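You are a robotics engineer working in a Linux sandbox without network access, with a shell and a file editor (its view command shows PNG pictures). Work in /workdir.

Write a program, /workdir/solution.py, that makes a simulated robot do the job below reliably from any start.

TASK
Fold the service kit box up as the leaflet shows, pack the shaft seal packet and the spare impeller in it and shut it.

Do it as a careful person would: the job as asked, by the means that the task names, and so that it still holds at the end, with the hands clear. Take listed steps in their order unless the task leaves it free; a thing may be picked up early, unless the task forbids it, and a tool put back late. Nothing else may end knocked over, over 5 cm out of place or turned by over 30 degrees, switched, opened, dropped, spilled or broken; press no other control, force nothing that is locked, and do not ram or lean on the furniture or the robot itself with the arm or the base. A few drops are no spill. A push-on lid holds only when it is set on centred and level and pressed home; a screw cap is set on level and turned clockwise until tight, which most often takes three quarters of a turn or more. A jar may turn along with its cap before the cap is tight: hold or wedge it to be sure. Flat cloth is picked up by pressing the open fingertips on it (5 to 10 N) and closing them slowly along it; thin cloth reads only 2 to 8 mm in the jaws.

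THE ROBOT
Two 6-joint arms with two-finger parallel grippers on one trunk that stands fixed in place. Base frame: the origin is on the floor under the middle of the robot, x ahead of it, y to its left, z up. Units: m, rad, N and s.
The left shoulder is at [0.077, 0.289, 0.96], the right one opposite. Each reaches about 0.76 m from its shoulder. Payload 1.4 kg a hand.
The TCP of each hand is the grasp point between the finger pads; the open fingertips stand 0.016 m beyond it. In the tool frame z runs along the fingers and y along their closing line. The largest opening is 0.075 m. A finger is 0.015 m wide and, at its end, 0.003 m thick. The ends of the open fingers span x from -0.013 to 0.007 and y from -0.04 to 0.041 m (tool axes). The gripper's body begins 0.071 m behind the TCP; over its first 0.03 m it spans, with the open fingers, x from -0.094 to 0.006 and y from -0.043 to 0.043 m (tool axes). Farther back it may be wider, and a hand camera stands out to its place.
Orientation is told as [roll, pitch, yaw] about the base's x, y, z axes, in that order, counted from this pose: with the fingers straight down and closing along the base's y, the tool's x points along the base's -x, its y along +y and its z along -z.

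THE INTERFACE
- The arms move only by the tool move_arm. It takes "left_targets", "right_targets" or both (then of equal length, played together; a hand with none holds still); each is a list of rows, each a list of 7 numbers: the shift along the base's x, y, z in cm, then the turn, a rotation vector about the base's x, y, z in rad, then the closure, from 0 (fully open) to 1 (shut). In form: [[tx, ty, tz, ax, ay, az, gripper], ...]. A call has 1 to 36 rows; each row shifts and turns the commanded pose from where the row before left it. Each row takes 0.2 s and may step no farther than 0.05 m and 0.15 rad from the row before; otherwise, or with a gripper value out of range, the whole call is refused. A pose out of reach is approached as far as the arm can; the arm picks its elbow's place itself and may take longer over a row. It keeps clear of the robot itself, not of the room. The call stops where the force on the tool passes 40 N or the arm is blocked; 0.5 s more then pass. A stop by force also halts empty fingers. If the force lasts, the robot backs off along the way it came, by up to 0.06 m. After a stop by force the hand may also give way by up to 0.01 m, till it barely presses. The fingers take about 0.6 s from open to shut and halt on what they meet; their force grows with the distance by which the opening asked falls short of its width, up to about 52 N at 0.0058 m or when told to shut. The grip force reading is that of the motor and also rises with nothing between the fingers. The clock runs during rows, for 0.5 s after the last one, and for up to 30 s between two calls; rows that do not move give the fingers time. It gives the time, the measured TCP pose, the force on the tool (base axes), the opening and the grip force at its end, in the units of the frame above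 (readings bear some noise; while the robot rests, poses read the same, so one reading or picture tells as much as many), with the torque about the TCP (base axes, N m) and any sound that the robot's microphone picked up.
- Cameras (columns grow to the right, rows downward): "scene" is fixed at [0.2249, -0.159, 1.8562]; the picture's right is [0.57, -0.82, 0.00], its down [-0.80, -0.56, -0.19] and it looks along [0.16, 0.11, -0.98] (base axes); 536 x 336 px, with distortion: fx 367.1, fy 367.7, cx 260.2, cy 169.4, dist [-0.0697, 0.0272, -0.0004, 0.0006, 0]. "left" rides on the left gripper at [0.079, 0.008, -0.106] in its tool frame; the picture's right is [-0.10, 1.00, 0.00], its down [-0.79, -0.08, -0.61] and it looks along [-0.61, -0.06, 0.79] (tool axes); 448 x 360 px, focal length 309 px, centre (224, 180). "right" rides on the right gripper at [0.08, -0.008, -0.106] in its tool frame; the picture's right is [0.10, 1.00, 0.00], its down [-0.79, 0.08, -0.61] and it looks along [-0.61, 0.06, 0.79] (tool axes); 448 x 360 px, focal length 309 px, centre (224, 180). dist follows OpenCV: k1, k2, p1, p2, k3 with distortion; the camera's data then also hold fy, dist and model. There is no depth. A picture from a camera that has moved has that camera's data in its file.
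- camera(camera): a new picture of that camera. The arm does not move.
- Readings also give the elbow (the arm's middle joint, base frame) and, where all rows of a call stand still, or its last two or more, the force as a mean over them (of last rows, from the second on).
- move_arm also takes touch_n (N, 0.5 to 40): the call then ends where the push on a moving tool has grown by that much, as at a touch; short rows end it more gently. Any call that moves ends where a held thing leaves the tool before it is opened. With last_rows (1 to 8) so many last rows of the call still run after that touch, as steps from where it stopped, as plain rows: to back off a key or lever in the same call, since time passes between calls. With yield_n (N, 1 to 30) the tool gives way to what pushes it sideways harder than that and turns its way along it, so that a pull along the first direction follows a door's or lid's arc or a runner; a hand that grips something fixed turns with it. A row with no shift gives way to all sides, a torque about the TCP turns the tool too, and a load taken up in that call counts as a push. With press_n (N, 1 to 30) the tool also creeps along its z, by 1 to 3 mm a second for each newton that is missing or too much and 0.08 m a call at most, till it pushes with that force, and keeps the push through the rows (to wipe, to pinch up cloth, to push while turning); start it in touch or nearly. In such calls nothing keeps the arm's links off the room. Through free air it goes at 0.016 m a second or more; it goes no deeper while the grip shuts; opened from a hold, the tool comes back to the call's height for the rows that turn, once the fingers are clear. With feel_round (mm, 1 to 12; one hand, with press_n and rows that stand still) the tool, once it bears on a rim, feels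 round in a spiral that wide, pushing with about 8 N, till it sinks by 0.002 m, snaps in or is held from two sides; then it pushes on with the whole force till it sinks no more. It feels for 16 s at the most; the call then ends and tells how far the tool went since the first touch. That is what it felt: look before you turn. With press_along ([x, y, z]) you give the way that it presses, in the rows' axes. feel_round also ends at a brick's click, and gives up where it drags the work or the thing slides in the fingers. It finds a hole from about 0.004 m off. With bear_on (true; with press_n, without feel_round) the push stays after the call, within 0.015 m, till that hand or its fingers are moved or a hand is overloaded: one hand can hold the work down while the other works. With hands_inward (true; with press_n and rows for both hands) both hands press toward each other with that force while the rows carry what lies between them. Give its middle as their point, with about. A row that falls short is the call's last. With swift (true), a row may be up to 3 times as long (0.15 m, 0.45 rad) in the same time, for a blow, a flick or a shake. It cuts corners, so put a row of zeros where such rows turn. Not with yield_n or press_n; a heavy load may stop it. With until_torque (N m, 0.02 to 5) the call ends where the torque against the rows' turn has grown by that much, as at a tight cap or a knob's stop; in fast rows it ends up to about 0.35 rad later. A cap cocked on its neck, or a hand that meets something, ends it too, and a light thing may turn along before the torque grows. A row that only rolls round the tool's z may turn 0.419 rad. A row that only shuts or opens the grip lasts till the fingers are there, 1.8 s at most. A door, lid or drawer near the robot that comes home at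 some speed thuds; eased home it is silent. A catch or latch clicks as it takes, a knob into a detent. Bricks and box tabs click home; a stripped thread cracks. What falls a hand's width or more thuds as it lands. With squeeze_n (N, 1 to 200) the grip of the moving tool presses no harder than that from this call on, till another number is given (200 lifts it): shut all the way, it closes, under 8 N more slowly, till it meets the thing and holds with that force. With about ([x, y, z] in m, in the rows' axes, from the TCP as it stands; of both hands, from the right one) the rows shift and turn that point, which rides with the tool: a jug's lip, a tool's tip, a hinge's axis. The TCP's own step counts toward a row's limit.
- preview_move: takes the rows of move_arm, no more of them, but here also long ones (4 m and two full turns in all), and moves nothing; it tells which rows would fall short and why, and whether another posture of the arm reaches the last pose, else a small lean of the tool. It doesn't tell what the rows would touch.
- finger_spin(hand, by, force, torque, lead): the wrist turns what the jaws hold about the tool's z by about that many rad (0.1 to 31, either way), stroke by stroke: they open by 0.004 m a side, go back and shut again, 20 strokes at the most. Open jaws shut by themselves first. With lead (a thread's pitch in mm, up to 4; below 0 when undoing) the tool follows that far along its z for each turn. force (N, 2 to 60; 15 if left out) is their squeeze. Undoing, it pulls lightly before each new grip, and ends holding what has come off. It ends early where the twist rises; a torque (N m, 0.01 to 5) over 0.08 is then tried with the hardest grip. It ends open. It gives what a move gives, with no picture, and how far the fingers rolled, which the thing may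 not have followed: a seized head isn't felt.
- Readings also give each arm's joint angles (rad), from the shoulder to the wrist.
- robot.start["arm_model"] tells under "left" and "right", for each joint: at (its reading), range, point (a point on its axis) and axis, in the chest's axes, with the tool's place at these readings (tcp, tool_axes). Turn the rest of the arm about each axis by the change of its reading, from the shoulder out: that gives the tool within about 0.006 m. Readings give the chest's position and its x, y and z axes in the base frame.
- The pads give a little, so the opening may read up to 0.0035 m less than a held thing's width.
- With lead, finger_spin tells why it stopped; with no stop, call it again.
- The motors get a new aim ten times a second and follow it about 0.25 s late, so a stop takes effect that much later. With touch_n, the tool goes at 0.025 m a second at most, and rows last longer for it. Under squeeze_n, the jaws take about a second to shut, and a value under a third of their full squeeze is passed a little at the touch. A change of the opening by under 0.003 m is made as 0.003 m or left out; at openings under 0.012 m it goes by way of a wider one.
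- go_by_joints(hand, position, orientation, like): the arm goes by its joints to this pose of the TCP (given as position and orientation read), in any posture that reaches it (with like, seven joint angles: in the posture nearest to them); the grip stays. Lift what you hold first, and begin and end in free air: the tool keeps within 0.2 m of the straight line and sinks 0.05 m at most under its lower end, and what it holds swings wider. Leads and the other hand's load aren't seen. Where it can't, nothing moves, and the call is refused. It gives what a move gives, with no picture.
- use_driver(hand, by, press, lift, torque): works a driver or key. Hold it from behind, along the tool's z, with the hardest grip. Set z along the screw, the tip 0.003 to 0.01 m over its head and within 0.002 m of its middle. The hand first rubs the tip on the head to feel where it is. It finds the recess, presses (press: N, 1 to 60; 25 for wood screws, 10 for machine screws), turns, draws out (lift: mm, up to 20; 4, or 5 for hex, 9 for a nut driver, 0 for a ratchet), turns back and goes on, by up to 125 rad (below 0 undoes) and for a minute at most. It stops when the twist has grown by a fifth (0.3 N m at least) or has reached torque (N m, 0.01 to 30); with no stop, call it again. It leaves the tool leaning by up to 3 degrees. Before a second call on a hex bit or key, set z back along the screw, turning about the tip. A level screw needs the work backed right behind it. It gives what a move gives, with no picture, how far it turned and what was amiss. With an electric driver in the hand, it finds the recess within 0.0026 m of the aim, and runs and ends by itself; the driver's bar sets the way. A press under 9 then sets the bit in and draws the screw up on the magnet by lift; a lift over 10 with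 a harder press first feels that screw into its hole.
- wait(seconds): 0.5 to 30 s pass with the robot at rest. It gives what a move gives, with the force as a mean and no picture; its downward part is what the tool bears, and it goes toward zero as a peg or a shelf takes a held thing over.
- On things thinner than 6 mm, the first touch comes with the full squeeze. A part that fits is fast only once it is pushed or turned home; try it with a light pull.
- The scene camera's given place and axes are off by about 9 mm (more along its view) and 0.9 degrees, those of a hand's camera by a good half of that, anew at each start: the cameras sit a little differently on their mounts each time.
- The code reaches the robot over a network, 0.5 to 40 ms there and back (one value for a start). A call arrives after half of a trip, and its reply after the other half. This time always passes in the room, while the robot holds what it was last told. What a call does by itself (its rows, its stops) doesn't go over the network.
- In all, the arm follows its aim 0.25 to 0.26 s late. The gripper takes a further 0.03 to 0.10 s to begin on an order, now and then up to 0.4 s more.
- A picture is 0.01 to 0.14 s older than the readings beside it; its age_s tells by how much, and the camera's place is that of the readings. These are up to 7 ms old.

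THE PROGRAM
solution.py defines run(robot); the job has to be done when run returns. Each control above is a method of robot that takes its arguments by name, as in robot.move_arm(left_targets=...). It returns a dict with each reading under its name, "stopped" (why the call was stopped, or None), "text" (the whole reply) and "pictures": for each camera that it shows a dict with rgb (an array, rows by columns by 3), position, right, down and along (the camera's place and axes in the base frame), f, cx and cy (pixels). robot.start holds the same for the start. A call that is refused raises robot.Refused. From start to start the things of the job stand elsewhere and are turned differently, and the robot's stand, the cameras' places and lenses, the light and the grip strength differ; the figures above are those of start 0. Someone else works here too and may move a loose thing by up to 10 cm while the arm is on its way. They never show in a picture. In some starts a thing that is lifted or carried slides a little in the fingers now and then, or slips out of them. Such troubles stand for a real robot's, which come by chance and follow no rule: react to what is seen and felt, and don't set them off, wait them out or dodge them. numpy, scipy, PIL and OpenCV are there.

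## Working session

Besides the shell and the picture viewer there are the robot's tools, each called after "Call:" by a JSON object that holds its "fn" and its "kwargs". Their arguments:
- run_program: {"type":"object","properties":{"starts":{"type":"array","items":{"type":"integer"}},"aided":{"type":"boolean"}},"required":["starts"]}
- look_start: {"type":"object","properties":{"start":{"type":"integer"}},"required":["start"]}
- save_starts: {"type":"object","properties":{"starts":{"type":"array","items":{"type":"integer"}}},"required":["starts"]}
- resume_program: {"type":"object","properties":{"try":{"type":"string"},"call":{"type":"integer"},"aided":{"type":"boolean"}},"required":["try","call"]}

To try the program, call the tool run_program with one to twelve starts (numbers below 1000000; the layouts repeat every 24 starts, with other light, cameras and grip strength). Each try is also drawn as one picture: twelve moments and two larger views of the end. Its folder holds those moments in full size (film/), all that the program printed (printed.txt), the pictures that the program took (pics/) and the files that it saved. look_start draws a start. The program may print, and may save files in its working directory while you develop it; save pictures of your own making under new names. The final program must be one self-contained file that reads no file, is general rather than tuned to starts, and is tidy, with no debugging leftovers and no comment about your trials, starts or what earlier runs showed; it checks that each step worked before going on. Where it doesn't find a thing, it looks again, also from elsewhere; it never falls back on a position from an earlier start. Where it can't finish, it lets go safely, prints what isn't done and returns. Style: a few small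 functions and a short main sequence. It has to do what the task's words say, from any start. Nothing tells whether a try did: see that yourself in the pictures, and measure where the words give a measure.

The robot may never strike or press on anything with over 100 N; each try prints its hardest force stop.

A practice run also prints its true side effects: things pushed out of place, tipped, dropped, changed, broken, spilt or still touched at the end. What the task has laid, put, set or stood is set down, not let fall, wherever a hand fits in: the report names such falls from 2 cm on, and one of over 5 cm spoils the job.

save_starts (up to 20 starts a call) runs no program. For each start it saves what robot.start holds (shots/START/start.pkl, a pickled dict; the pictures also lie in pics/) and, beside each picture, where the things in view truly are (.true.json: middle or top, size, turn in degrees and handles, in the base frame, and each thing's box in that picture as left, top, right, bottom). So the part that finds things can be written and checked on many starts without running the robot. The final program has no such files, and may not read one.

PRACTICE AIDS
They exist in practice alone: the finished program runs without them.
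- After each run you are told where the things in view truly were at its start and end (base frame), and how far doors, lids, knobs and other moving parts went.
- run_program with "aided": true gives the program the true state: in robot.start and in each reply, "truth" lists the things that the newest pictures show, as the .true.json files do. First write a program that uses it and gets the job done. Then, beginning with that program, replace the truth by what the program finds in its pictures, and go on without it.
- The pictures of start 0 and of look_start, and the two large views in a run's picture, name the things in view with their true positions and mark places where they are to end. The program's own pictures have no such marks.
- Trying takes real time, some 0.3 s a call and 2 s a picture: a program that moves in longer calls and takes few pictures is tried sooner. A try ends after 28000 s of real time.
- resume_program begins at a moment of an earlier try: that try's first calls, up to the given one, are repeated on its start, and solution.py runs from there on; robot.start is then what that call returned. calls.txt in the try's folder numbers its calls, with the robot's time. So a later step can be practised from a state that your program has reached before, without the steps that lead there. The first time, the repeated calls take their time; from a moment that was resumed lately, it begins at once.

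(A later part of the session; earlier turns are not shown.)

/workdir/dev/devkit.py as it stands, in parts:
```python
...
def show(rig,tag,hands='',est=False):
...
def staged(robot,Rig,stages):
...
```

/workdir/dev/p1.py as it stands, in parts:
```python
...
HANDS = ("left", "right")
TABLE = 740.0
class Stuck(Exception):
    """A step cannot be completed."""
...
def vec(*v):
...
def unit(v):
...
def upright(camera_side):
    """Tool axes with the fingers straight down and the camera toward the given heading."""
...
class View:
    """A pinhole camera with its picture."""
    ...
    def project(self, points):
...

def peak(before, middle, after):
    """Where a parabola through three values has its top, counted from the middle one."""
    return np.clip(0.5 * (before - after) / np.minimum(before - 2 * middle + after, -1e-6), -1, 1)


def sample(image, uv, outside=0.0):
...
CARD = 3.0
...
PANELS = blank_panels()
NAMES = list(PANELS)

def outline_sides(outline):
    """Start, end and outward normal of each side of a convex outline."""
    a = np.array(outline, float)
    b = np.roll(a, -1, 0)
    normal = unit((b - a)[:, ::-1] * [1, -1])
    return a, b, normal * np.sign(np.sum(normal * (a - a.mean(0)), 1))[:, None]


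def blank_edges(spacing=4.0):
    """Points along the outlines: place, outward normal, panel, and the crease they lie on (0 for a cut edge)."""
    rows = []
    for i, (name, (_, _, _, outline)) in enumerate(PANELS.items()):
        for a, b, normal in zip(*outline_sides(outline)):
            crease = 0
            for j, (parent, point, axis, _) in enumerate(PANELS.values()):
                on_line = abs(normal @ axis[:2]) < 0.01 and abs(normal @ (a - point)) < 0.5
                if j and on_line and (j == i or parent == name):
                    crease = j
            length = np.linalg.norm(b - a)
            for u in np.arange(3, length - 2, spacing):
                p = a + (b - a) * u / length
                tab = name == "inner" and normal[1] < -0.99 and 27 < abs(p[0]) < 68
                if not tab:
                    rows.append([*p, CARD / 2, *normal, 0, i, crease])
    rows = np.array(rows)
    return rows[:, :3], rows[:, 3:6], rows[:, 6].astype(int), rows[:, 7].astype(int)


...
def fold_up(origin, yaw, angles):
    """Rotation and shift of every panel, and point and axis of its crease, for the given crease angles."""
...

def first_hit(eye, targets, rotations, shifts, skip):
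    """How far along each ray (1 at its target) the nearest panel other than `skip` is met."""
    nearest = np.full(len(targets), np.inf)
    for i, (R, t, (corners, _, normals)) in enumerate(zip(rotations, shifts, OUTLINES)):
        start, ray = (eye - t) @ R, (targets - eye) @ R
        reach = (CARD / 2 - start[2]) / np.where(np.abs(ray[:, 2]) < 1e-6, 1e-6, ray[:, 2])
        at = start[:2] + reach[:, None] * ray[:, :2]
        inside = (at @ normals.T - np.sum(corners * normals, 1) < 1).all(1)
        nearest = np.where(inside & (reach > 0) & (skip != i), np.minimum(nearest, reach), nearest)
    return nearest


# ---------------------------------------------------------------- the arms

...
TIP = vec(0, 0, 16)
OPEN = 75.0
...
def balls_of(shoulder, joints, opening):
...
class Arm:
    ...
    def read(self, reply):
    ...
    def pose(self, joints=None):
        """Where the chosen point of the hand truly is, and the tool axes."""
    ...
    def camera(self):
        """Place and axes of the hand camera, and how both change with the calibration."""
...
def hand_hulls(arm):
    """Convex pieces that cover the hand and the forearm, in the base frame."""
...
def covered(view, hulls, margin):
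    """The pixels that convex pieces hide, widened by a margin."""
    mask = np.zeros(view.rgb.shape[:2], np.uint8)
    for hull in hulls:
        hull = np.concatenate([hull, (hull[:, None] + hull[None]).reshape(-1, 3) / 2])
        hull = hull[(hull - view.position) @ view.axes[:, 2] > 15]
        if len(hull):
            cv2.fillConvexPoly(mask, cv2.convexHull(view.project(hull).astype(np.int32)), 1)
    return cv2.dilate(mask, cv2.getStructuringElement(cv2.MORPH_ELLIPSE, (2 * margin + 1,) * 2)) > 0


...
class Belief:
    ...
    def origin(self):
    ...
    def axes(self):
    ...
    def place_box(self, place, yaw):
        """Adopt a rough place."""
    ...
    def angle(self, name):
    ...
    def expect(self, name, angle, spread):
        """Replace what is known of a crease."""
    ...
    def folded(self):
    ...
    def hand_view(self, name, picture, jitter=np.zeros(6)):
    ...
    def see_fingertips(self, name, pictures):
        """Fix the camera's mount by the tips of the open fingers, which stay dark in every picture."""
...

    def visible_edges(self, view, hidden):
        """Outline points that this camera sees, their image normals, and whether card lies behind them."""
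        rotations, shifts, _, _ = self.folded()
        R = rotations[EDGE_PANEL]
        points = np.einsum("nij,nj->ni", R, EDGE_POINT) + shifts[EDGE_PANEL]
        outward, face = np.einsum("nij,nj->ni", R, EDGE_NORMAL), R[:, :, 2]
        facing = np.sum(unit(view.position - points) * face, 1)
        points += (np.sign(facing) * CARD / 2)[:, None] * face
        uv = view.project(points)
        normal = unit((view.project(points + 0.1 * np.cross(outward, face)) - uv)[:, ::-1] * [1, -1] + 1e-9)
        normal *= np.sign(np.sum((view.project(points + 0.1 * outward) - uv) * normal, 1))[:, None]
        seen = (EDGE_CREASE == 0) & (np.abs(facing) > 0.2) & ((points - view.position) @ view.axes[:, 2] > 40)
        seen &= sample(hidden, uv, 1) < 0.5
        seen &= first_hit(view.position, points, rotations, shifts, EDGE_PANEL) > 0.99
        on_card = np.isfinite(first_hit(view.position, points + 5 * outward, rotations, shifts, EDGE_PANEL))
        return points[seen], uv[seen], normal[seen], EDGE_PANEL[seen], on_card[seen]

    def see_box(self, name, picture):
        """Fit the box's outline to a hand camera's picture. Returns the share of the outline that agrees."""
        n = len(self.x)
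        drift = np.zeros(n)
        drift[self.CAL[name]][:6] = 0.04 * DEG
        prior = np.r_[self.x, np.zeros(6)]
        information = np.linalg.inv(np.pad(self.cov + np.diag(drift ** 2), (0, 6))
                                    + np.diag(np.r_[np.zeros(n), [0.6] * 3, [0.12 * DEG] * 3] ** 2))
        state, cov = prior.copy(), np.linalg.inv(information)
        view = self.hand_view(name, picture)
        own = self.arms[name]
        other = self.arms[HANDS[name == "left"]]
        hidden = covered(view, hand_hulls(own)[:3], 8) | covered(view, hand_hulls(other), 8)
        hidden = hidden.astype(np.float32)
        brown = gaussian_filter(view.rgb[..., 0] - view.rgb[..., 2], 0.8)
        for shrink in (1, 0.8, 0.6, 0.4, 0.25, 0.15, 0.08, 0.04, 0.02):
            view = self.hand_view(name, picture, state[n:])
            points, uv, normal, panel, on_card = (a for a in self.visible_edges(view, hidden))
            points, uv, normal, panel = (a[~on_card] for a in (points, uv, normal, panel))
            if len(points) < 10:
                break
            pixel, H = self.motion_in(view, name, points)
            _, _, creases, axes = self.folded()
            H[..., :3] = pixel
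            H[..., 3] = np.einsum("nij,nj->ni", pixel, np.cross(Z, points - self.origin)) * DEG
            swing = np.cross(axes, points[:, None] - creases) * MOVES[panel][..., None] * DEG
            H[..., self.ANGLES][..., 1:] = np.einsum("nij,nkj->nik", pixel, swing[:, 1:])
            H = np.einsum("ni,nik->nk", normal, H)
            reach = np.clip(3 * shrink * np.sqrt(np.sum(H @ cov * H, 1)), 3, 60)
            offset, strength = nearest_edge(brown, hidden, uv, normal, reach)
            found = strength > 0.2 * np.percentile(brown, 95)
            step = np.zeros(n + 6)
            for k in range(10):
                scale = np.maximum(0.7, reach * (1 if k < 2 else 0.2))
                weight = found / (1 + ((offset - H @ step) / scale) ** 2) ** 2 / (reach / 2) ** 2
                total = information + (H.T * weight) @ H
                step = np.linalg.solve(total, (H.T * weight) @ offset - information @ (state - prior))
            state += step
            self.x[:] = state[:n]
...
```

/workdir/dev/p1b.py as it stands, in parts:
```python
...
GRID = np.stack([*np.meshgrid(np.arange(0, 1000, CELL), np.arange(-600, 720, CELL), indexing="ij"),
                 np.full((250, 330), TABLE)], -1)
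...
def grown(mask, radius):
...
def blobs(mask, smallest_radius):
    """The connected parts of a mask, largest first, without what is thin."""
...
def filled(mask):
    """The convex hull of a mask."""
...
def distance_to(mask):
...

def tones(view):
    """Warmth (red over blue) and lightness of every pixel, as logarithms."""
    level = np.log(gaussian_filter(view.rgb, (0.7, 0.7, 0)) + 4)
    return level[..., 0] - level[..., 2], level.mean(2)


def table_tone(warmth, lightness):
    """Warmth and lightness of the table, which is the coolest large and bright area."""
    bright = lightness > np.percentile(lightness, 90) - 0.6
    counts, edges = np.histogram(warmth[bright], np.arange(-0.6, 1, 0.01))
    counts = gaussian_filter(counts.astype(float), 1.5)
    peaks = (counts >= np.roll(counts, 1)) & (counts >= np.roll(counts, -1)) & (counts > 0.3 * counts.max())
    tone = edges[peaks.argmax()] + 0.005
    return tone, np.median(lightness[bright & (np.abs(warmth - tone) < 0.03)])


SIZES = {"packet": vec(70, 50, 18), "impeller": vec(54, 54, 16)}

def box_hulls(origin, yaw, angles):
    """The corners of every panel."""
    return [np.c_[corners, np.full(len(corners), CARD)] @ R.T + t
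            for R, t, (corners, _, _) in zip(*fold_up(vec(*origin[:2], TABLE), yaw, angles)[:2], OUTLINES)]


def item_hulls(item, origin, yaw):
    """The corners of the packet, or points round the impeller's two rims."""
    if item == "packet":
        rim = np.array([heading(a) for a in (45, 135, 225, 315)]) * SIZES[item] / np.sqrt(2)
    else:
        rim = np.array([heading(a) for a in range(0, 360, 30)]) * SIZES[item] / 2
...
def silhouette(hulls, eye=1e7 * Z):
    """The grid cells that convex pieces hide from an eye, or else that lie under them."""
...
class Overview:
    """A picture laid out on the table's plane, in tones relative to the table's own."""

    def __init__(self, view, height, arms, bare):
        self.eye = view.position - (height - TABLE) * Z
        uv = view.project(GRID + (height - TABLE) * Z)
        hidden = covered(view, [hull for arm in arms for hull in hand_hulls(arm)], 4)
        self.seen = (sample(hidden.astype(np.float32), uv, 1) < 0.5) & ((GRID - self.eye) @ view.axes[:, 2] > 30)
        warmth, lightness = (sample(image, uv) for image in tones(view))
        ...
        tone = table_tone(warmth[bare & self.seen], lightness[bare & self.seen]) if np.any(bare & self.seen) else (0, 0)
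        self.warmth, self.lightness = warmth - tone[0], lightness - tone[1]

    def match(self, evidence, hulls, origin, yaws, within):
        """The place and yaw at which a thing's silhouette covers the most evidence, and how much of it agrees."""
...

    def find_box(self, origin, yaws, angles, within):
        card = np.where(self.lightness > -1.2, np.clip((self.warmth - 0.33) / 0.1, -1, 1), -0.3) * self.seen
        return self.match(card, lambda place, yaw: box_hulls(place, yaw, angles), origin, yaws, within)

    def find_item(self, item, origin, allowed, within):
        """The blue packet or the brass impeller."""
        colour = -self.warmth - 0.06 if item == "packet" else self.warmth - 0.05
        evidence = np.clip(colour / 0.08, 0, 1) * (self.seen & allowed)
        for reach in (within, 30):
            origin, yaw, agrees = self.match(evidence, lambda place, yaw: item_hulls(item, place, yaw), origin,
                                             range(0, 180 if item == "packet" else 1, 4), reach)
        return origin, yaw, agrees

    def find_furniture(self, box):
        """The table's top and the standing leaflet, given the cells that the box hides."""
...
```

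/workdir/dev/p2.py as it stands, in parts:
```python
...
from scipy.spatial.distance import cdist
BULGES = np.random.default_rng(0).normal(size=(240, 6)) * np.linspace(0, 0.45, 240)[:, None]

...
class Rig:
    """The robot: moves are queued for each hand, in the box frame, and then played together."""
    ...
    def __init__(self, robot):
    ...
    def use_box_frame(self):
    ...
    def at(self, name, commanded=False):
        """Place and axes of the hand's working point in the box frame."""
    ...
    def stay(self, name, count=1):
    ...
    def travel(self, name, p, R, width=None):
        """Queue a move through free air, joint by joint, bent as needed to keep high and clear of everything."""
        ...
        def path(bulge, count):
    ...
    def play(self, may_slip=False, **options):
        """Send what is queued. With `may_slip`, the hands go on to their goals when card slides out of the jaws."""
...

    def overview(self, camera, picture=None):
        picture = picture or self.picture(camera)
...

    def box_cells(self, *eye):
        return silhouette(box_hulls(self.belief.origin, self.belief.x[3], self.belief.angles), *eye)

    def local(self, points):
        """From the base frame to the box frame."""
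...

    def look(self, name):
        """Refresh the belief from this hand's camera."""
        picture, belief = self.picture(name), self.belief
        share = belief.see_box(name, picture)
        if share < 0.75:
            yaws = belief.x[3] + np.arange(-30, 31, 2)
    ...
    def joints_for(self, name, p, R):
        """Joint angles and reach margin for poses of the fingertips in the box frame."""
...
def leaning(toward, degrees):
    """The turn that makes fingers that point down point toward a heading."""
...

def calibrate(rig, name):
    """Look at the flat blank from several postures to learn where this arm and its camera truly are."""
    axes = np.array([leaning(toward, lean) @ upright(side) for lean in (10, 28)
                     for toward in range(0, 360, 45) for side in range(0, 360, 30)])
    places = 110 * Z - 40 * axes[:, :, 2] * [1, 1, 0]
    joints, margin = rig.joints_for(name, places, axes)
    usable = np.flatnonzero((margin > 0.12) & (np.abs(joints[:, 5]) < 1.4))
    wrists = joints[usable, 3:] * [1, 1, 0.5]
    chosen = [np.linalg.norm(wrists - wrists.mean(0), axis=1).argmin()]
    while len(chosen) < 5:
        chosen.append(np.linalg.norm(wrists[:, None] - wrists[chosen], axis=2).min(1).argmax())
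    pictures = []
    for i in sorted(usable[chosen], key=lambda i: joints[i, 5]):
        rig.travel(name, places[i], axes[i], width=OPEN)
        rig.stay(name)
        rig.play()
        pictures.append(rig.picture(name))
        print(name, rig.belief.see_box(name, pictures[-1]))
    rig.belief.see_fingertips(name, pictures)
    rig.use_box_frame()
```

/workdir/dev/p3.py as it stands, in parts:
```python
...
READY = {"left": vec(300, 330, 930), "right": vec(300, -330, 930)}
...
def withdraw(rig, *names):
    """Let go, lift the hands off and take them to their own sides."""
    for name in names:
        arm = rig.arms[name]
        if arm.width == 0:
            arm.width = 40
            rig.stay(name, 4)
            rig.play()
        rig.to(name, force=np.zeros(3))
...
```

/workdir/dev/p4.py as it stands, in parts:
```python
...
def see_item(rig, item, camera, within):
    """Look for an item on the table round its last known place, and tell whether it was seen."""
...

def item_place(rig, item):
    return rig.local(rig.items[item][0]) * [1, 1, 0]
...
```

View /workdir/dev/out/m.png

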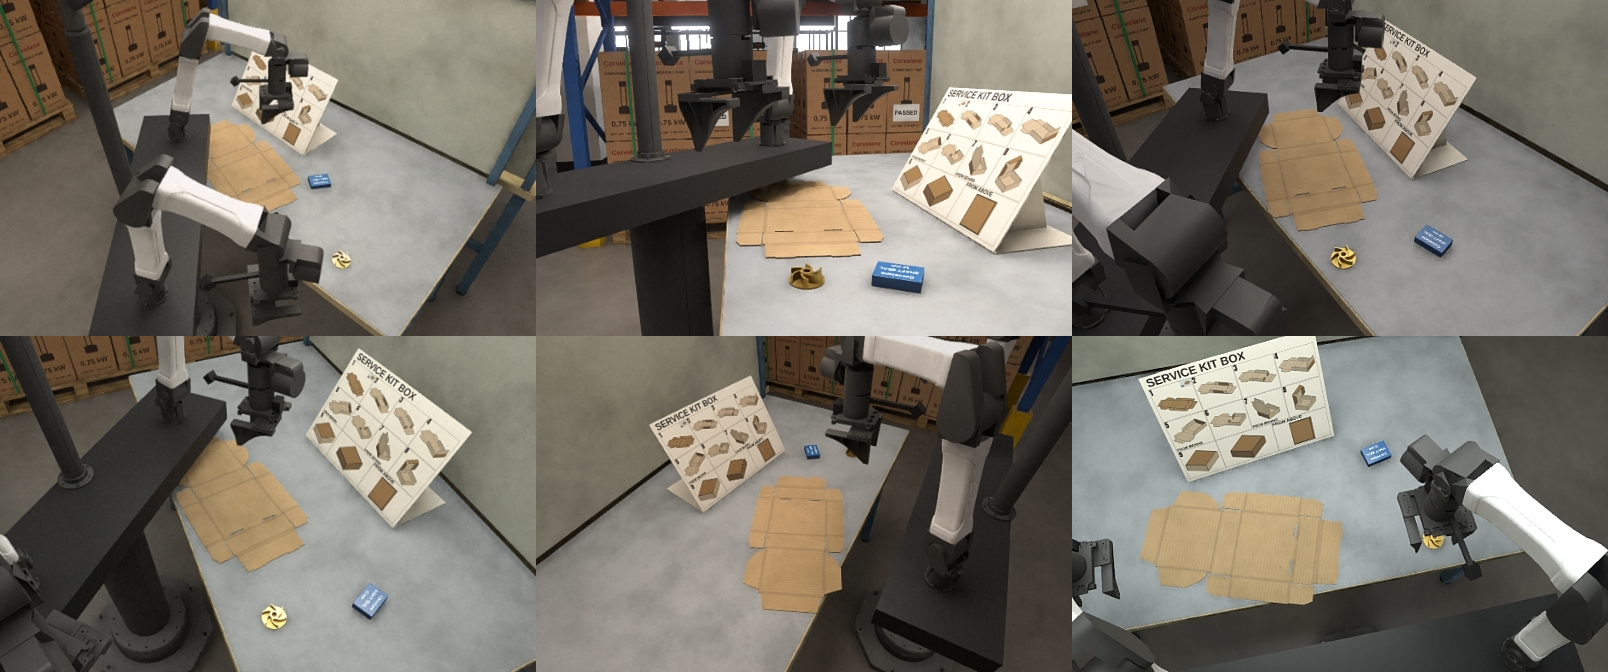

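```bash
cd /workdir; ls runs/104_start21/pics | grep png | head -30 | tr '\n' ' '; python3 - <<'E'
import cv2,glob,numpy as np
fs=[f for f in sorted(glob.glob('runs/104_start21/pics/*.png')) if 'scene' not in f]
a=[cv2.resize(cv2.imread(f),None,fx=1.75,fy=1.75,interpolation=cv2.INTER_CUBIC) for f in (fs[2],fs[4])]
cv2.imwrite('dev/out/m.png',np.hstack(a))
E
```

```text
432_left.png 440_left.png 444_left.png 447_right.png 451_right.png 456_right.png 460_right.png 464_right.png 482_right.png 486_right.png 489_scene.png 492_right.png 495_left.png 499_left.png 516_left.png 521_left.png 524_scene.png 527_right.png 532_left.png 537_left.png 539_left.png 557_left.png 561_scene.png 
```

View /workdir/dev/out/m.png

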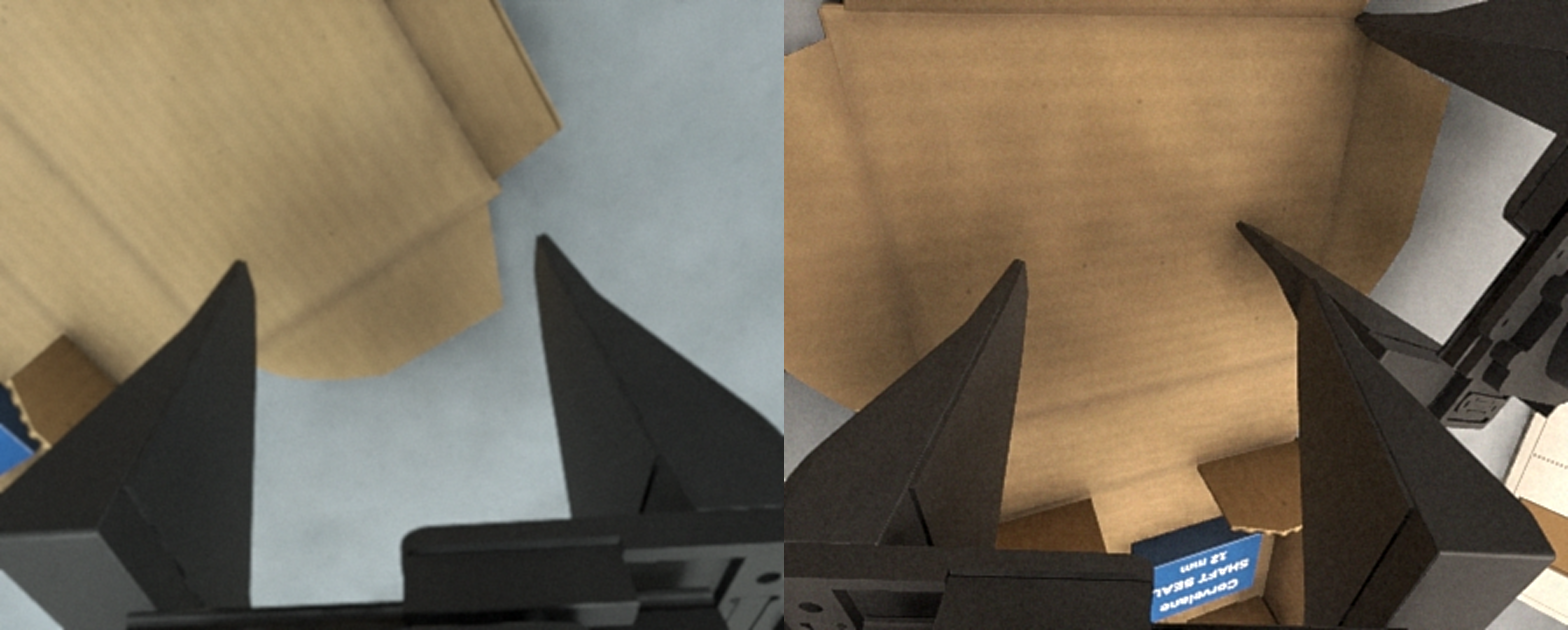

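```bash
cd /workdir; cat > dev/t15.py <<'E'
import sys,pickle,time; sys.path.insert(0,sys.argv[1]); sys.path.insert(1,'/workdir/dev')
from p5 import *
np.set_printoptions(precision=1,suppress=True,linewidth=200)
for run,ck in (('075','061_start21_move2'),('078','076_start21_move3'),('104','104_start21_move4'),('109','105_start21_move5')):
  out=[]
  for p in pickle.load(open(f'/workdir/runs/{run}_start21/pics.pkl','rb')):
    if p['cam']=='scene': continue
    g=pickle.load(open(f'/workdir/dev/ck/{ck}.pkl','rb'))[0]; b=g.belief
    for h,a in g.arms.items(): a.cal=b.x[b.CAL[h]]; a.read(p['r'])
    if g.arms[p['cam']].opening<70 or g.at(p['cam'])[0][2]<70: continue
    T=p['T']; tb=T['service kit box']; b.place_box(np.array(tb['centre'])*1000,tb['yaw'])
    tr={n:T[n]['now'] for n in NAMES[1:] if n in T}
    for n,v in tr.items(): b.expect(n,v,5 if abs(v)>5 else 0.05)
    t=time.time(); s=b.see_box(p['cam'],p['pic'])
    err=max((b.angle(n)-v for n,v in tr.items()),key=abs)
    out.append(f"{p['n']}{p['cam'][0]} {s:.2f} {b.x[:4]-np.r_[np.array(tb['centre'])*1000,tb['yaw']]} {err:.0f}")
  print(run,*out,sep='\n  ')
print(time.time()-t)
E
python3 - <<'E'
s=open('/workdir/dev/p1.py').read()
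a=s.index("def outline_sides"); b=s.index("MOVES = ")
s=s[:a]+'''def blank_edges(spacing=4.0):
    """Points along the outlines, less the inner wall's tabs, with the outline's direction and the panel."""
    rows = []
    for i, (name, (_, _, _, outline)) in enumerate(PANELS.items()):
        for a, b in zip(np.array(outline), np.roll(outline, -1, 0)):
            for u in np.arange(3, np.linalg.norm(b - a) - 2, spacing):
                x, y = a + u * unit(b - a)
                if not (y < -185 and 27 < abs(x) < 68):
                    rows.append([x, y, CARD / 2, *unit(b - a), 0, i])
    rows = np.array(rows)
    return rows[:, :3], rows[:, 3:6], rows[:, 6].astype(int)


EDGE_POINT, EDGE_ALONG, EDGE_PANEL = blank_edges()
PRISMS = [np.array([(x, y, z) for x, y in outline for z in (0, CARD)]) for *_, outline in PANELS.values()]
'''+s[b:]
a=s.index("def first_hit"); b=s.index("# ---------------------------------------------------------------- the arms")
s=s[:a]+'''def box_hulls(origin, yaw, angles):
    """The corners of every panel."""
    return [prism @ R.T + t for R, t, prism in zip(*fold_up(origin, yaw, angles)[:2], PRISMS)]


'''+s[b:]
s=s.replace("cv2.fillConvexPoly(mask, cv2.convexHull(view.project(hull).astype(np.int32)), 1)","cv2.fillConvexPoly(mask, cv2.convexHull((16 * view.project(hull)).astype(np.int32)), 1, shift=4)")
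a=s.index("    def visible_edges"); b=s.index("    def see_box")
s=s[:a]+'''    def visible_edges(self, view, hidden):
        """Points of the box's silhouette that this camera sees, with their pixels, image normals and panels."""
        R = np.tile(self.folded()[0][EDGE_PANEL], (2, 1, 1))
        along, face = np.einsum("nij,nj->ni", R, np.r_[EDGE_ALONG, -EDGE_ALONG]), R[:, :, 2]
        points = np.tile(self.outline(), (2, 1))
        outward = np.cross(along, points - view.position)
        points += CARD / 2 * np.sign(np.sum(outward * face, 1, keepdims=True)) * face
        uv = view.project(points)
        normal = unit((view.project(points + 0.1 * along) - uv)[:, ::-1] * [1, -1] + 1e-9)
        box = covered(view, box_hulls(self.origin, self.x[3], self.angles), 0).astype(np.float32)
        seen = ((points - view.position) @ view.axes[:, 2] > 40) & (sample(hidden, uv, 1) < 0.5)
        seen &= sample(box, uv + 2.2 * normal) + sample(box, uv + 8 * normal) < 0.3
        return points[seen], uv[seen], normal[seen], np.tile(EDGE_PANEL, 2)[seen]

'''+s[b:]
s=s.replace('''            points, uv, normal, panel, on_card = (a for a in self.visible_edges(view, hidden))
            points, uv, normal, panel = (a[~on_card] for a in (points, uv, normal, panel))
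''','''            points, uv, normal, panel = self.visible_edges(view, hidden)
''')
open('/workdir/dev/p1.py','w').write(s)
s=open('/workdir/dev/p1b.py').read()
a=s.index("def box_hulls"); b=s.index("def item_hulls")
s=s[:a]+s[b:]
open('/workdir/dev/p1b.py','w').write(s)
s=open('/workdir/dev/p2.py').read()
s=s.replace("box_hulls(self.belief.origin, self.belief.x[3]","box_hulls(vec(*self.belief.x[:2], TABLE), self.belief.x[3]")
open('/workdir/dev/p2.py','w').write(s)
E
python3 dev/t15.py /workdir/dev/snap > dev/out/a.txt; python3 dev/t15.py /workdir/dev > dev/out/b.txt; paste dev/out/a.txt dev/out/b.txt
```

```text
075	075
  55l 0.96 [ 2.7 -8.6  2.4 -1. ] -0	  55l 0.91 [ 2.6 -8.5  2.4 -1. ] -0
  58r 0.98 [ 5.1 -5.9  3.3 -0.2] 0	  58r 0.89 [ 4.7 -5.6  3.4 -0.1] 0
  94r 0.94 [ 2.3 -9.5  3.7 -0.3] -0	  94r 0.89 [ 2.1 -9.4  3.7 -0.4] -0
  97l 0.77 [-2.5 -5.4  3.3 -0.5] 0	  97l 0.75 [-3.3 -4.8  3.3 -0.5] -0
  131l 1.00 [ 5.9 -7.6  3.4 -0.9] 2	  131l 0.90 [ 5.4 -8.7  3.5 -0.5] 2
  141r 0.99 [ 4.3 -9.3  2.5 -0.7] -2	  141r 0.97 [ 4.9 -9.1  2.4 -0.6] -2
  144l 1.00 [ 5.2 -7.3  3.4 -1.3] 2	  144l 0.95 [ 4.4 -8.3  3.4 -1. ] -1
  166l 0.84 [  5.  -10.2   2.8  -0.5] -6	  166l 0.90 [ 4.  -9.8  2.7 -0.3] 1
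  169r 0.61 [ 5.6 -8.   3.2 -0. ] -1	  169r 0.44 [ 6.2 -7.2  3.3  0.3] 3
  191l 0.83 [ 4.6 -6.7  2.5 -1.1] 3	  191l 0.79 [ 4.3 -7.8  2.5 -0.7] 3
  200l 0.99 [  6.  -10.7   2.8  -0.8] -2	  200l 0.97 [ 6.4 -9.9  2.5 -0.9] 2
  203r 0.98 [  4.1 -11.5   3.3  -0.7] -4	  203r 0.95 [  4.5 -11.1   3.3  -0.8] 2
078	078
  141l 0.92 [ 1.5 -7.3  2.3 -2.5] -4	  141l 0.88 [ 3.3 -7.6  2.3 -1.6] -2
  144r 0.98 [  3.2 -10.8   2.2  -1. ] -1	  144r 0.91 [  2.1 -11.4   2.2  -1.2] -2
  157l 0.94 [ 1.1 -7.9  2.3 -1.8] -4	  157l 0.90 [ 1.5 -7.8  2.3 -1.8] -2
  160r 0.94 [ 0.5 -7.2  2.4 -0.6] 0	  160r 0.81 [ 0.5 -7.2  2.4 -0.6] -1
  173l 0.95 [  4.3 -11.6   2.4  -0.8] -2	  173l 0.86 [  3.7 -10.6   2.4  -0.9] 2
  176r 0.98 [  0.2 -10.9   3.3  -1.1] -2	  176r 0.95 [  0.5 -10.8   3.2  -1.1] 1
  197l 0.92 [ 2.7 -5.6  3.4 -0.3] 4	  197l 0.95 [ 3.7 -9.2  3.4 -0.8] 4
  200r 0.95 [-2.2 -0.9  3.4 -0.3] 1	  200r 0.89 [ 0.5 -7.6  3.3 -1.2] 4
104	104
  372l 0.00 [0. 0. 4. 0.] 0	  372l 0.90 [ 1.2 -9.8  4.  -0.6] 3
  383l 0.81 [ -2.6 -10.2   4.   -0.8] -1	  383l 0.76 [ -2.  -10.1   4.   -0.7] 2
  386r 0.79 [ 2.6 -6.2  3.  -0.3] -0	  386r 0.89 [ 2.1 -7.8  3.  -0.6] -0
  429r 0.84 [ 2.8 -7.5  3.9 -0.9] -1	  429r 0.79 [ 3.1 -7.4  4.  -0.9] 0
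  432l 0.96 [-2.2 -8.3  3.  -0.9] 0	  432l 0.91 [-0.8 -8.7  3.1 -0.6] -0
  463r 0.83 [ 2.4 -4.3  4.  -0.4] 2	  463r 0.84 [ 0.7 -4.1  4.1 -1.1] 7
  468l 0.84 [ -6.1 -10.3   4.1  -0.9] -2	  468l 0.84 [-3.4 -9.2  3.6 -0.9] 6
109	109
  510r 0.92 [ 0.9 -7.6  4.  -0.5] 1	  510r 0.67 [-7.7 19.2  3.8 -0.7] 5
  512l 0.90 [-1.6 -0.4  4.  -0.3] 3	  512l 0.90 [-1.6 -4.3  4.1 -0.8] -6
0.08741140365600586	0.10296297073364258
```

```bash
cd /workdir; python3 - <<'E'
s=open('dev/t15.py').read()
s=s.replace("    err=max","""    if f"{p['n']}{p['cam'][0]}" in sys.argv[2:]:
        v,uv,ok=b.last_fit; im=cv2.resize(v.rgb[...,::-1].astype(np.uint8),None,fx=1.2,fy=1.2)
        for q,o in zip(uv,ok): cv2.circle(im,tuple(int(x) for x in q*1.2),1,(0,255,0) if o else (0,0,255),-1)
        ims.append(im); cv2.imwrite('/workdir/dev/out/m.png',np.hstack(ims))
    err=max""").replace("for run,ck","ims=[]\nfor run,ck")
open('dev/t15.py','w').write(s)
E
python3 dev/t15.py /workdir/dev 510r 169r 160r >/dev/null
```

```text
(no output)
```

View /workdir/dev/out/m.png

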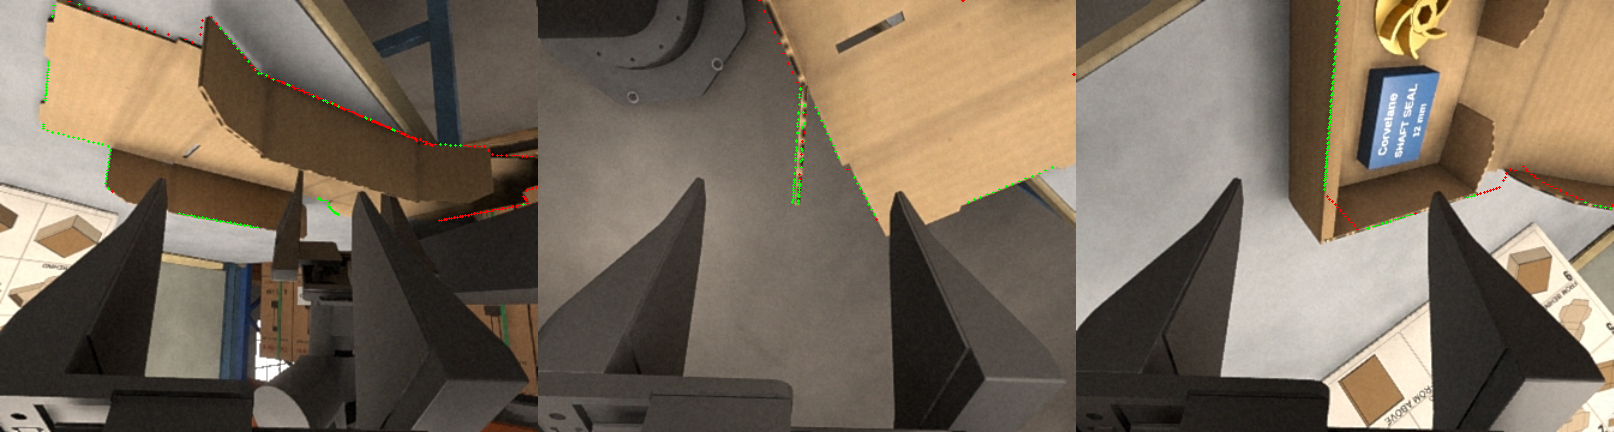

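```bash
cd /workdir; python3 - <<'E'
s=open('dev/p1.py').read()
s=s.replace("        brown = gaussian_filter(view.rgb[..., 0] - view.rgb[..., 2], 0.8)\n","        brown = np.minimum(tones(view)[0], 0.55)\n")
s=s.replace("found = strength > 0.2 * np.percentile(brown, 95)","found = strength > 0.1")
t=open('dev/p1b.py').read()
a=t.index("def tones"); b=t.index("def table_tone")
s=s.replace("def peak(",t[a:b]+"def peak(")
open('dev/p1b.py','w').write(t[:a]+t[b:])
open('dev/p1.py','w').write(s)
E
python3 dev/t15.py /workdir/dev 510r 169r 463r > dev/out/b.txt; cat dev/out/b.txt | tr -s ' ' | paste - - 
```

```text
075	 55l 0.91 [ 2.6 -8.6 2.4 -1.1] -0
 58r 0.84 [ 4.8 -5.7 3.4 -0.2] 0	 94r 0.93 [ 2.5 -8.7 3.6 -0.4] 0
 97l 0.75 [-3.3 -4.7 3.3 -0.5] -0	 131l 0.94 [ 6. -9.2 3.5 -0.6] -4
 141r 0.99 [ 5.5 -8.9 2.3 -0.6] -2	 144l 0.95 [ 4.4 -8.8 3.5 -0.9] -2
 166l 0.89 [ 3.7 -9.8 2.7 -0.5] -2	 169r 0.80 [ 6.3 -6.9 3.2 0.2] 2
 191l 0.87 [ 4.5 -9.2 2.5 -0.1] 2	 200l 0.99 [ 5.8 -9.2 2.5 -0.8] 2
 203r 0.93 [ 4.2 -11.4 3.3 -0.7] -2	078
 141l 0.83 [ 3.4 -7.5 2.2 -1.6] 3	 144r 0.98 [ 3. -10.8 2.1 -0.9] -1
 157l 0.87 [ 1.9 -7.7 2.3 -1.8] 3	 160r 0.72 [ 0.5 -6.6 2.4 -1.1] 1
 173l 0.80 [ 3.3 -9.6 2.4 -1. ] 1	 176r 0.94 [ 0.3 -11.6 3.2 -1. ] 2
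 197l 0.95 [ 3.3 -8. 3.4 -0.8] 5	 200r 0.89 [ 0.9 -9. 3.3 -0.6] 4
104	 372l 0.89 [ 0.5 -11.3 4. -0.5] 4
 383l 0.77 [ -2.3 -10.2 4. -0.7] 3	 386r 0.91 [ 2.1 -7.4 3. -0.6] -1
 429r 0.86 [ 2.6 -8.6 3.9 -0.9] -1	 432l 0.90 [-1.4 -8.6 3. -0.7] -1
 463r 0.96 [ 1. -9.3 4.1 -0.8] 2	 468l 0.80 [-4.7 -8.4 3.7 -1.1] 6
109	 510r 0.95 [ -1.2 -10. 4. -0.2] 2
 512l 0.84 [-3.9 -3.8 3.9 -1.1] -4	0.09168148040771484
```

```bash
cd /workdir; python3 - <<'E'
s=open('dev/p1b.py').read()
s=s.replace('''    def __init__(self, view, height, arms, bare):''','''    def __init__(self, view, height, hidden, bare):''')
s=s.replace('''        hidden = covered(view, [hull for arm in arms for hull in hand_hulls(arm)], 4)
''','')
s=s.replace('''        self.warmth, self.lightness = warmth - tone[0], lightness - tone[1]
''','''        self.warmth, self.lightness = warmth - tone[0], lightness - tone[1]
        self.card = np.where(self.lightness > -1.6, np.clip((self.warmth - 0.33) / 0.1, -1, 1), -0.3) * self.seen
''')
a=s.index("    def find_box"); b=s.index("    def find_item")
s=s[:a]+'''    def find_box(self, origin, yaws, angles, within):
        return self.match(self.card, lambda place, yaw: box_hulls(place, yaw, angles), origin, yaws, within)

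    def find_angle(self, belief, panel, expected):
        """The angle of one crease that best explains where card is seen; near the expected one if in doubt."""
        def evidence(angle):
            angles = np.where(np.array(NAMES) == panel, angle, belief.angles)
            shape = silhouette(box_hulls(vec(*belief.x[:2], TABLE), belief.x[3], angles), self.eye)
            return self.card[shape].sum() - 0.5 * abs(angle - expected)

        return max(range(0, 111, 5), key=evidence)

'''+s[b:]
a=s.index("    def find_furniture")
s=s[:a]+'''    def find_table(self, box):
        """The part of the table's top that is in view, given the cells that the box hides."""
        bare = self.seen & (self.lightness > -0.6) & (np.abs(self.warmth) < 0.06)
        return max(blobs(bare | box, 3), key=lambda blob: np.sum(blob & box), default=box)

    def find_leaflet(self, box, table):
        cream = self.seen & (self.lightness > -0.6) & (self.warmth > 0.08) & ~grown(box, 5)
        parts = blobs(cream & filled(table | (GRID[..., 0] + GRID[..., 1] / 2 > 700)), 3)
        return filled(parts[0]) if parts and parts[0].sum() > 600 else np.zeros_like(box)
'''
open('dev/p1b.py','w').write(s)
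s=open('dev/p2.py').read()
a=s.index("    def overview"); b=s.index("    def box_cells")
s=s[:a]+'''    def hidden(self, view):
        """The pixels that show the robot itself."""
        return covered(view, [TRUNK] + [hull for arm in self.arms.values() for hull in hand_hulls(arm)], 4)

    def overview(self, camera, picture=None, hidden=True):
        picture = picture or self.picture(camera)
        if camera == "scene":
            view = View(picture, 1000 * np.array(picture["position"]) + self.scene_shift)
        else:
            view = self.belief.hand_view(camera, picture)
        bare = None if self.table is None else self.table & ~self.box_cells(view.position) & ~self.leaflet
        return Overview(view, self.belief.origin[2], hidden & self.hidden(view), bare)

'''+s[b:]
s=s.replace("BULGES = ","TRUNK = np.array([[x, y, z] for x in (-30, 165) for y in (-400, 400) for z in (802, 862)], float)\nBULGES = ",1)
s=s.replace('''    def look(self, name):
        """Refresh the belief from this hand's camera."""
        picture, belief = self.picture(name), self.belief''','''    def look(self, name, picture=None):
        """Refresh the belief from this hand's camera."""
        picture, belief = picture or self.picture(name), self.belief''')
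s=s.replace("if share < 0.75:","if share < 0.68:")
a=s.index("def calibrate")
s=s[:a]+'''def calibrate(rig, name):
    """Look at the flat blank from several postures to learn where this arm and its camera truly are."""
    axes = np.array([leaning(toward, lean) @ upright(side) for lean in (10, 28)
                     for toward in range(0, 360, 45) for side in range(0, 360, 30)])

    def usable(along):
        places = 110 * Z + along * Y - 40 * axes[:, :, 2] * [1, 1, 0]
        joints, margin = rig.joints_for(name, places, axes)
        room = rig.room(balls_of(rig.arms[name].shoulder, joints, OPEN))
        fine = (margin > 0.12) & (np.abs(joints[:, 5]) < 1.4) & (room > 30)
        return fine.sum() - abs(along) / 5, places[fine], axes[fine], joints[fine]

    _, places, axes, joints = max(map(usable, range(-160, 81, 40)), key=lambda option: option[0])
    wrists = joints[:, 3:] * [1, 1, 0.5]
    chosen = [np.linalg.norm(wrists - wrists.mean(0), axis=1).argmin()]
    while len(chosen) < 5:
        chosen.append(np.linalg.norm(wrists[:, None] - wrists[chosen], axis=2).min(1).argmax())
    pictures, shares = [], []
    for i in chosen[:1] + sorted(chosen[1:], key=lambda i: joints[i, 5]):
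        rig.travel(name, places[i], axes[i], width=OPEN)
        rig.stay(name)
        rig.play()
        pictures.append(rig.picture(name))
        shares.append(rig.look(name, pictures[-1]))
    tips = rig.belief.see_fingertips(name, pictures)
    print("calibrate", name, len(places), places[0], np.round(shares, 2).tolist(), tips)
    rig.use_box_frame()
    if max(shares) < 0.6:
        raise Stuck(f"the {name} hand's camera does not find the blank")
'''
open('dev/p2.py','w').write(s)
E
cat > dev/p6.py <<'E'
from p5 import *

# ---------------------------------------------------------------- the job


def map_table(rig, overview):
    box = rig.box_cells(overview.eye)
    table = overview.find_table(box)
    rig.table, rig.leaflet = filled(table), overview.find_leaflet(box, table)
    rig.leaflet_distance = np.minimum(distance_to(rig.leaflet), 999)


def survey(rig):
    """Find the blank, learn the errors of both arms and of the scene camera on it, and map the table."""
    belief, before = rig.belief, rig.robot.start["pictures"]["scene"]
    hidden = rig.hidden(View(before))
    withdraw(rig, *HANDS)
    picture = rig.picture("scene")
    picture = dict(picture, rgb=np.where(hidden[..., None], picture["rgb"], before["rgb"]))
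    overview = rig.overview("scene", picture, hidden)
    place, yaw, _ = overview.find_box(vec(420, 100, TABLE), range(-180, 180, 4), belief.angles, 400)
    place, yaw, agrees = overview.find_box(place, yaw + np.arange(-4, 4.1), belief.angles, 30)
    if agrees < 0.7:
        raise Stuck("the blank is not to be seen")
    belief.place_box(place, yaw)
    rig.use_box_frame()
    map_table(rig, overview)
    for name in HANDS:
        calibrate(rig, name)
        withdraw(rig, name)
    rig.scene_shift = (belief.origin - place) * [1, 1, 0]
    map_table(rig, rig.overview("scene", picture, hidden))
    rig.travel("right", rig.local(vec(330, -170, 930)), rig.axes.T @ leaning(180, 10) @ upright(180))
    rig.stay("right")
    rig.play()
    rig.table = filled(rig.table | rig.overview("right").find_table(rig.table))
    rig.items = {item: (vec(550, -100, TABLE), 0) for item in SIZES}
    for item in SIZES:
        find_item(rig, item)
E
cat > dev/t16.py <<'E'
import sys,pickle,json,glob,time; sys.path.insert(0,'/workdir/dev')
from p6 import *
np.set_printoptions(precision=0,suppress=True,linewidth=200)
class R: pass
for k in sorted(map(int,[d.split('/')[1] for d in glob.glob('shots/*')])):
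    r=R(); r.start=pickle.load(open(f'shots/{k}/start.pkl','rb')); g=Rig(r)
    d=json.load(open(glob.glob(f'shots/{k}/pics/*scene.true.json')[0])); d=d if isinstance(d,list) else d['things']
    b=[x for x in d if x['name']=='service kit box']
    o=g.overview('scene',r.start['pictures']['scene']); t=time.time()
    place,yaw,_=o.find_box(vec(420,100,TABLE),range(-180,180,4),g.belief.angles,400)
    place,yaw,ag=o.find_box(place,yaw+np.arange(-4,4.1),g.belief.angles,30)
    print(k,(place-np.array(b[0]['centre'])*1000)[:2] if b else place,yaw-b[0]['yaw'] if b else yaw,round(ag,2),end=' | ')
print(time.time()-t)
E
python3 dev/t16.py; cat dev/out/grid.log; ls dev/grid.pkl
```

```text
0 [22. 18.] 1.0 0.91 | 1 [1. 8.] 0.0 0.94 | 2 [-4. -2.] 0.0 0.91 | 3 [ 0. 22.] 1.0 0.95 | 4 [-18.   7.] 0.0 0.95 | 5 [-12.  -5.] 0.0 0.91 | 6 [14. 19.] 1.0 0.96 | 7 [-7.  8.] 0.0 0.92 | 8 [15. -6.] 0.0 0.94 | 9 [-14.  21.] -2.0 0.9 | 10 [-11.  24.] 0.0 0.98 | 11 [ -5. -10.] 0.0 0.93 | 12 [  6. -12.] 0.0 0.84 | 13 [1. 5.] 0.0 0.93 | 14 [11. -6.] -1.0 0.94 | 15 [ -8. -23.] -1.0 0.89 | 16 [18. 37.] 0.0 0.93 | 17 [-6.  7.] -1.0 0.71 | 18 [20.  4.] 0.0 0.96 | 19 [  5. -25.] 1.0 0.97 | 20 [ 13. -36.] 2.0 0.88 | 21 [9. 1.] -1.0 0.93 | 22 [-10.  -4.] 1.0 0.95 | 23 [-13.  15.] 1.0 0.95 | 24 [-12.  14.] 1.0 0.94 | 25 [ 0. -9.] 1.0 0.83 | 29 [  7. -11.] -2.0 0.93 | 48 [37. -6.] -1.0 0.91 | 49 [-10.  33.] 0.0 0.95 | 53 [ 2. 19.] 0.0 0.9 | 77 [-74. 246.] -198.0 0.51 | 101 [ 8. 12.] -2.0 0.95 | 125 [ 13. -26.] 0.0 0.9 | 149 [  2. -27.] -1.0 0.93 | 173 [10. -9.] 0.0 0.91 | 197 [10. 16.] 0.0 0.93 | 221 [-5. 12.] 0.0 0.88 | 245 [-9. -2.] 0.0 0.93 | 269 [-4.  3.] 0.0 0.95 | 293 [-8.  3.] -1.0 0.92 | 317 [13. 20.] -2.0 0.94 | 341 [-7.  4.] -2.0 0.82 | 365 [-6. 15.] 0.0 0.93 | 389 [-7. 14.] -2.0 0.93 | 413 [ 4.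 -9.] 0.0 0.91 | 437 [-15. -25.] -1.0 0.9 | 461 [-1.  3.] 0.0 0.94 | 485 [  5. -15.] -1.0 0.92 | 0.6151862144470215
ls: cannot access 'dev/grid.pkl': No such file or directory
```

```bash
cd /workdir; python3 - <<'E'
import sys,pickle,glob; sys.path.insert(0,'/workdir/dev')
from p6 import *
class R: pass
ims=[]
for k in (77,17):
    r=R(); r.start=pickle.load(open(f'shots/{k}/start.pkl','rb')); g=Rig(r)
    o=g.overview('scene',r.start['pictures']['scene'])
    ims+=[cv2.resize(r.start['pictures']['scene']['rgb'][...,::-1],(400,250)),cv2.cvtColor((o.card*127+128).astype(np.uint8)[::-1,::-1],cv2.COLOR_GRAY2BGR)]
    print(np.percentile(o.warmth[silhouette(box_hulls(vec(390,100,740),24,g.belief.angles))&o.seen],[10,30,50,70,90]))
cv2.imwrite('dev/out/m.png',np.hstack(ims))
E
```

```text
[0.22270246 0.29618163 0.33338213 0.370328   0.40040825]
[0.01122581 0.43550729 0.49326068 0.5036956  0.51674294]
```

View /workdir/dev/out/m.png

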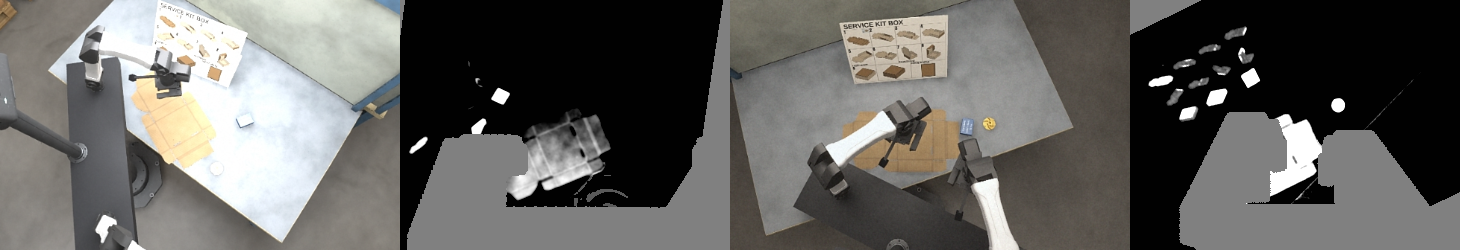

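```bash
cd /workdir; python3 - <<'E'
s=open('dev/p1b.py').read()
s=s.replace('''        self.card = np.where(self.lightness > -1.6, np.clip((self.warmth - 0.33) / 0.1, -1, 1), -0.3) * self.seen
''','''        pale = np.interp(sample(view.rgb[..., 0], uv), (235, 252), (0.33, 0.2))
        self.card = np.where(self.lightness > -1.6, np.clip((self.warmth - pale) / 0.1, -1, 1), -0.3) * self.seen
''')
a=s.index("        parts = blobs(cream")
s=s[:a]+'''        cream &= filled(table | (GRID[..., 0] + GRID[..., 1] / 2 > 700))
        for reach in (0, 10):
            parts = blobs(grown(cream, reach), 3)
            if parts and parts[0].sum() > 1500:
                return filled(parts[0])
        return np.zeros_like(box)
'''
open('dev/p1b.py','w').write(s)
s=open('dev/p4.py').read()
a=s.index("def find_item"); b=s.index("def item_place")
s=s[:a]+'''def look_down(rig, name, x, y):
    """Take a hand to where its camera has a wide view of the table."""
    rig.arms[name].point = TIP
    rig.travel(name, rig.local(vec(x, y, 920)), rig.axes.T @ leaning(180, 10 * (x < 350)) @ upright(180), width=OPEN)
    rig.stay(name)
    rig.play()


def find_item(rig, item):
    """Look from above, and then with each hand from several places."""
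    withdraw(rig, *HANDS)
    if see_item(rig, item, "scene", 1000):
        return
    for name, x, y in (("right", 330, -170), ("right", 480, -250), ("right", 450, -50), ("left", 450, 150)):
        look_down(rig, name, x, y)
        seen = see_item(rig, item, name, 1000)
        withdraw(rig, name)
        if seen:
            return
    raise Stuck(f"the {item} is not to be seen")


'''+s[b:]
open('dev/p4.py','w').write(s)
s=open('dev/p6.py').read()
a=s.index('    rig.travel("right", rig.local(vec(330'); b=s.index('    rig.table = filled(rig.table |')
s=s[:a]+'    look_down(rig, "right", 330, -170)\n'+s[b:]
open('dev/p6.py','w').write(s)
s=open('dev/p3.py').read()
s=s.replace('''        arm = rig.arms[name]
        if arm.width == 0:
            arm.width = 40''','''        arm = rig.arms[name]
        if np.linalg.norm(arm.pose()[0] - READY[name]) < 25 and name not in rig.adrift:
            continue
        if arm.width == 0:
            arm.width = 40''')
open('dev/p3.py','w').write(s)
E
python3 dev/t16.py | tr '|' '\n' | awk '$NF<0.85'
cat > solution.py <<'E'
import sys; sys.path.insert(0,'/workdir/dev')
from p6 import *
from devkit import *
def dbg(g,tag,h=''):
    if tag.startswith(SNAP): g.picture(h)
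    if not tag.startswith(QUIET): show(g,tag,h[:1])
QUIET=("bear","swept")
SNAP=("none",)
Rig.debug=dbg
def trueitem(g,n):
    t=g.robot.T[{'packet':'shaft seal packet','impeller':'spare impeller'}[n]]; return np.array(t['centre'])*1000,t['yaw'],t['tilt']
def surv(g):
    survey(g); print('items',[(g.items[n][0]-trueitem(g,n)[0])[:2] for n in SIZES],'shift',g.scene_shift)
def run(robot): staged(robot,Rig,[surv])
E
```

```text
 12 [  6. -12.] 0.0 0.84 
 17 [-6.  7.] -1.0 0.71 
 25 [ 0. -9.] 1.0 0.83 
 341 [-7.  4.] -2.0 0.82 
 0.5522506237030029
```

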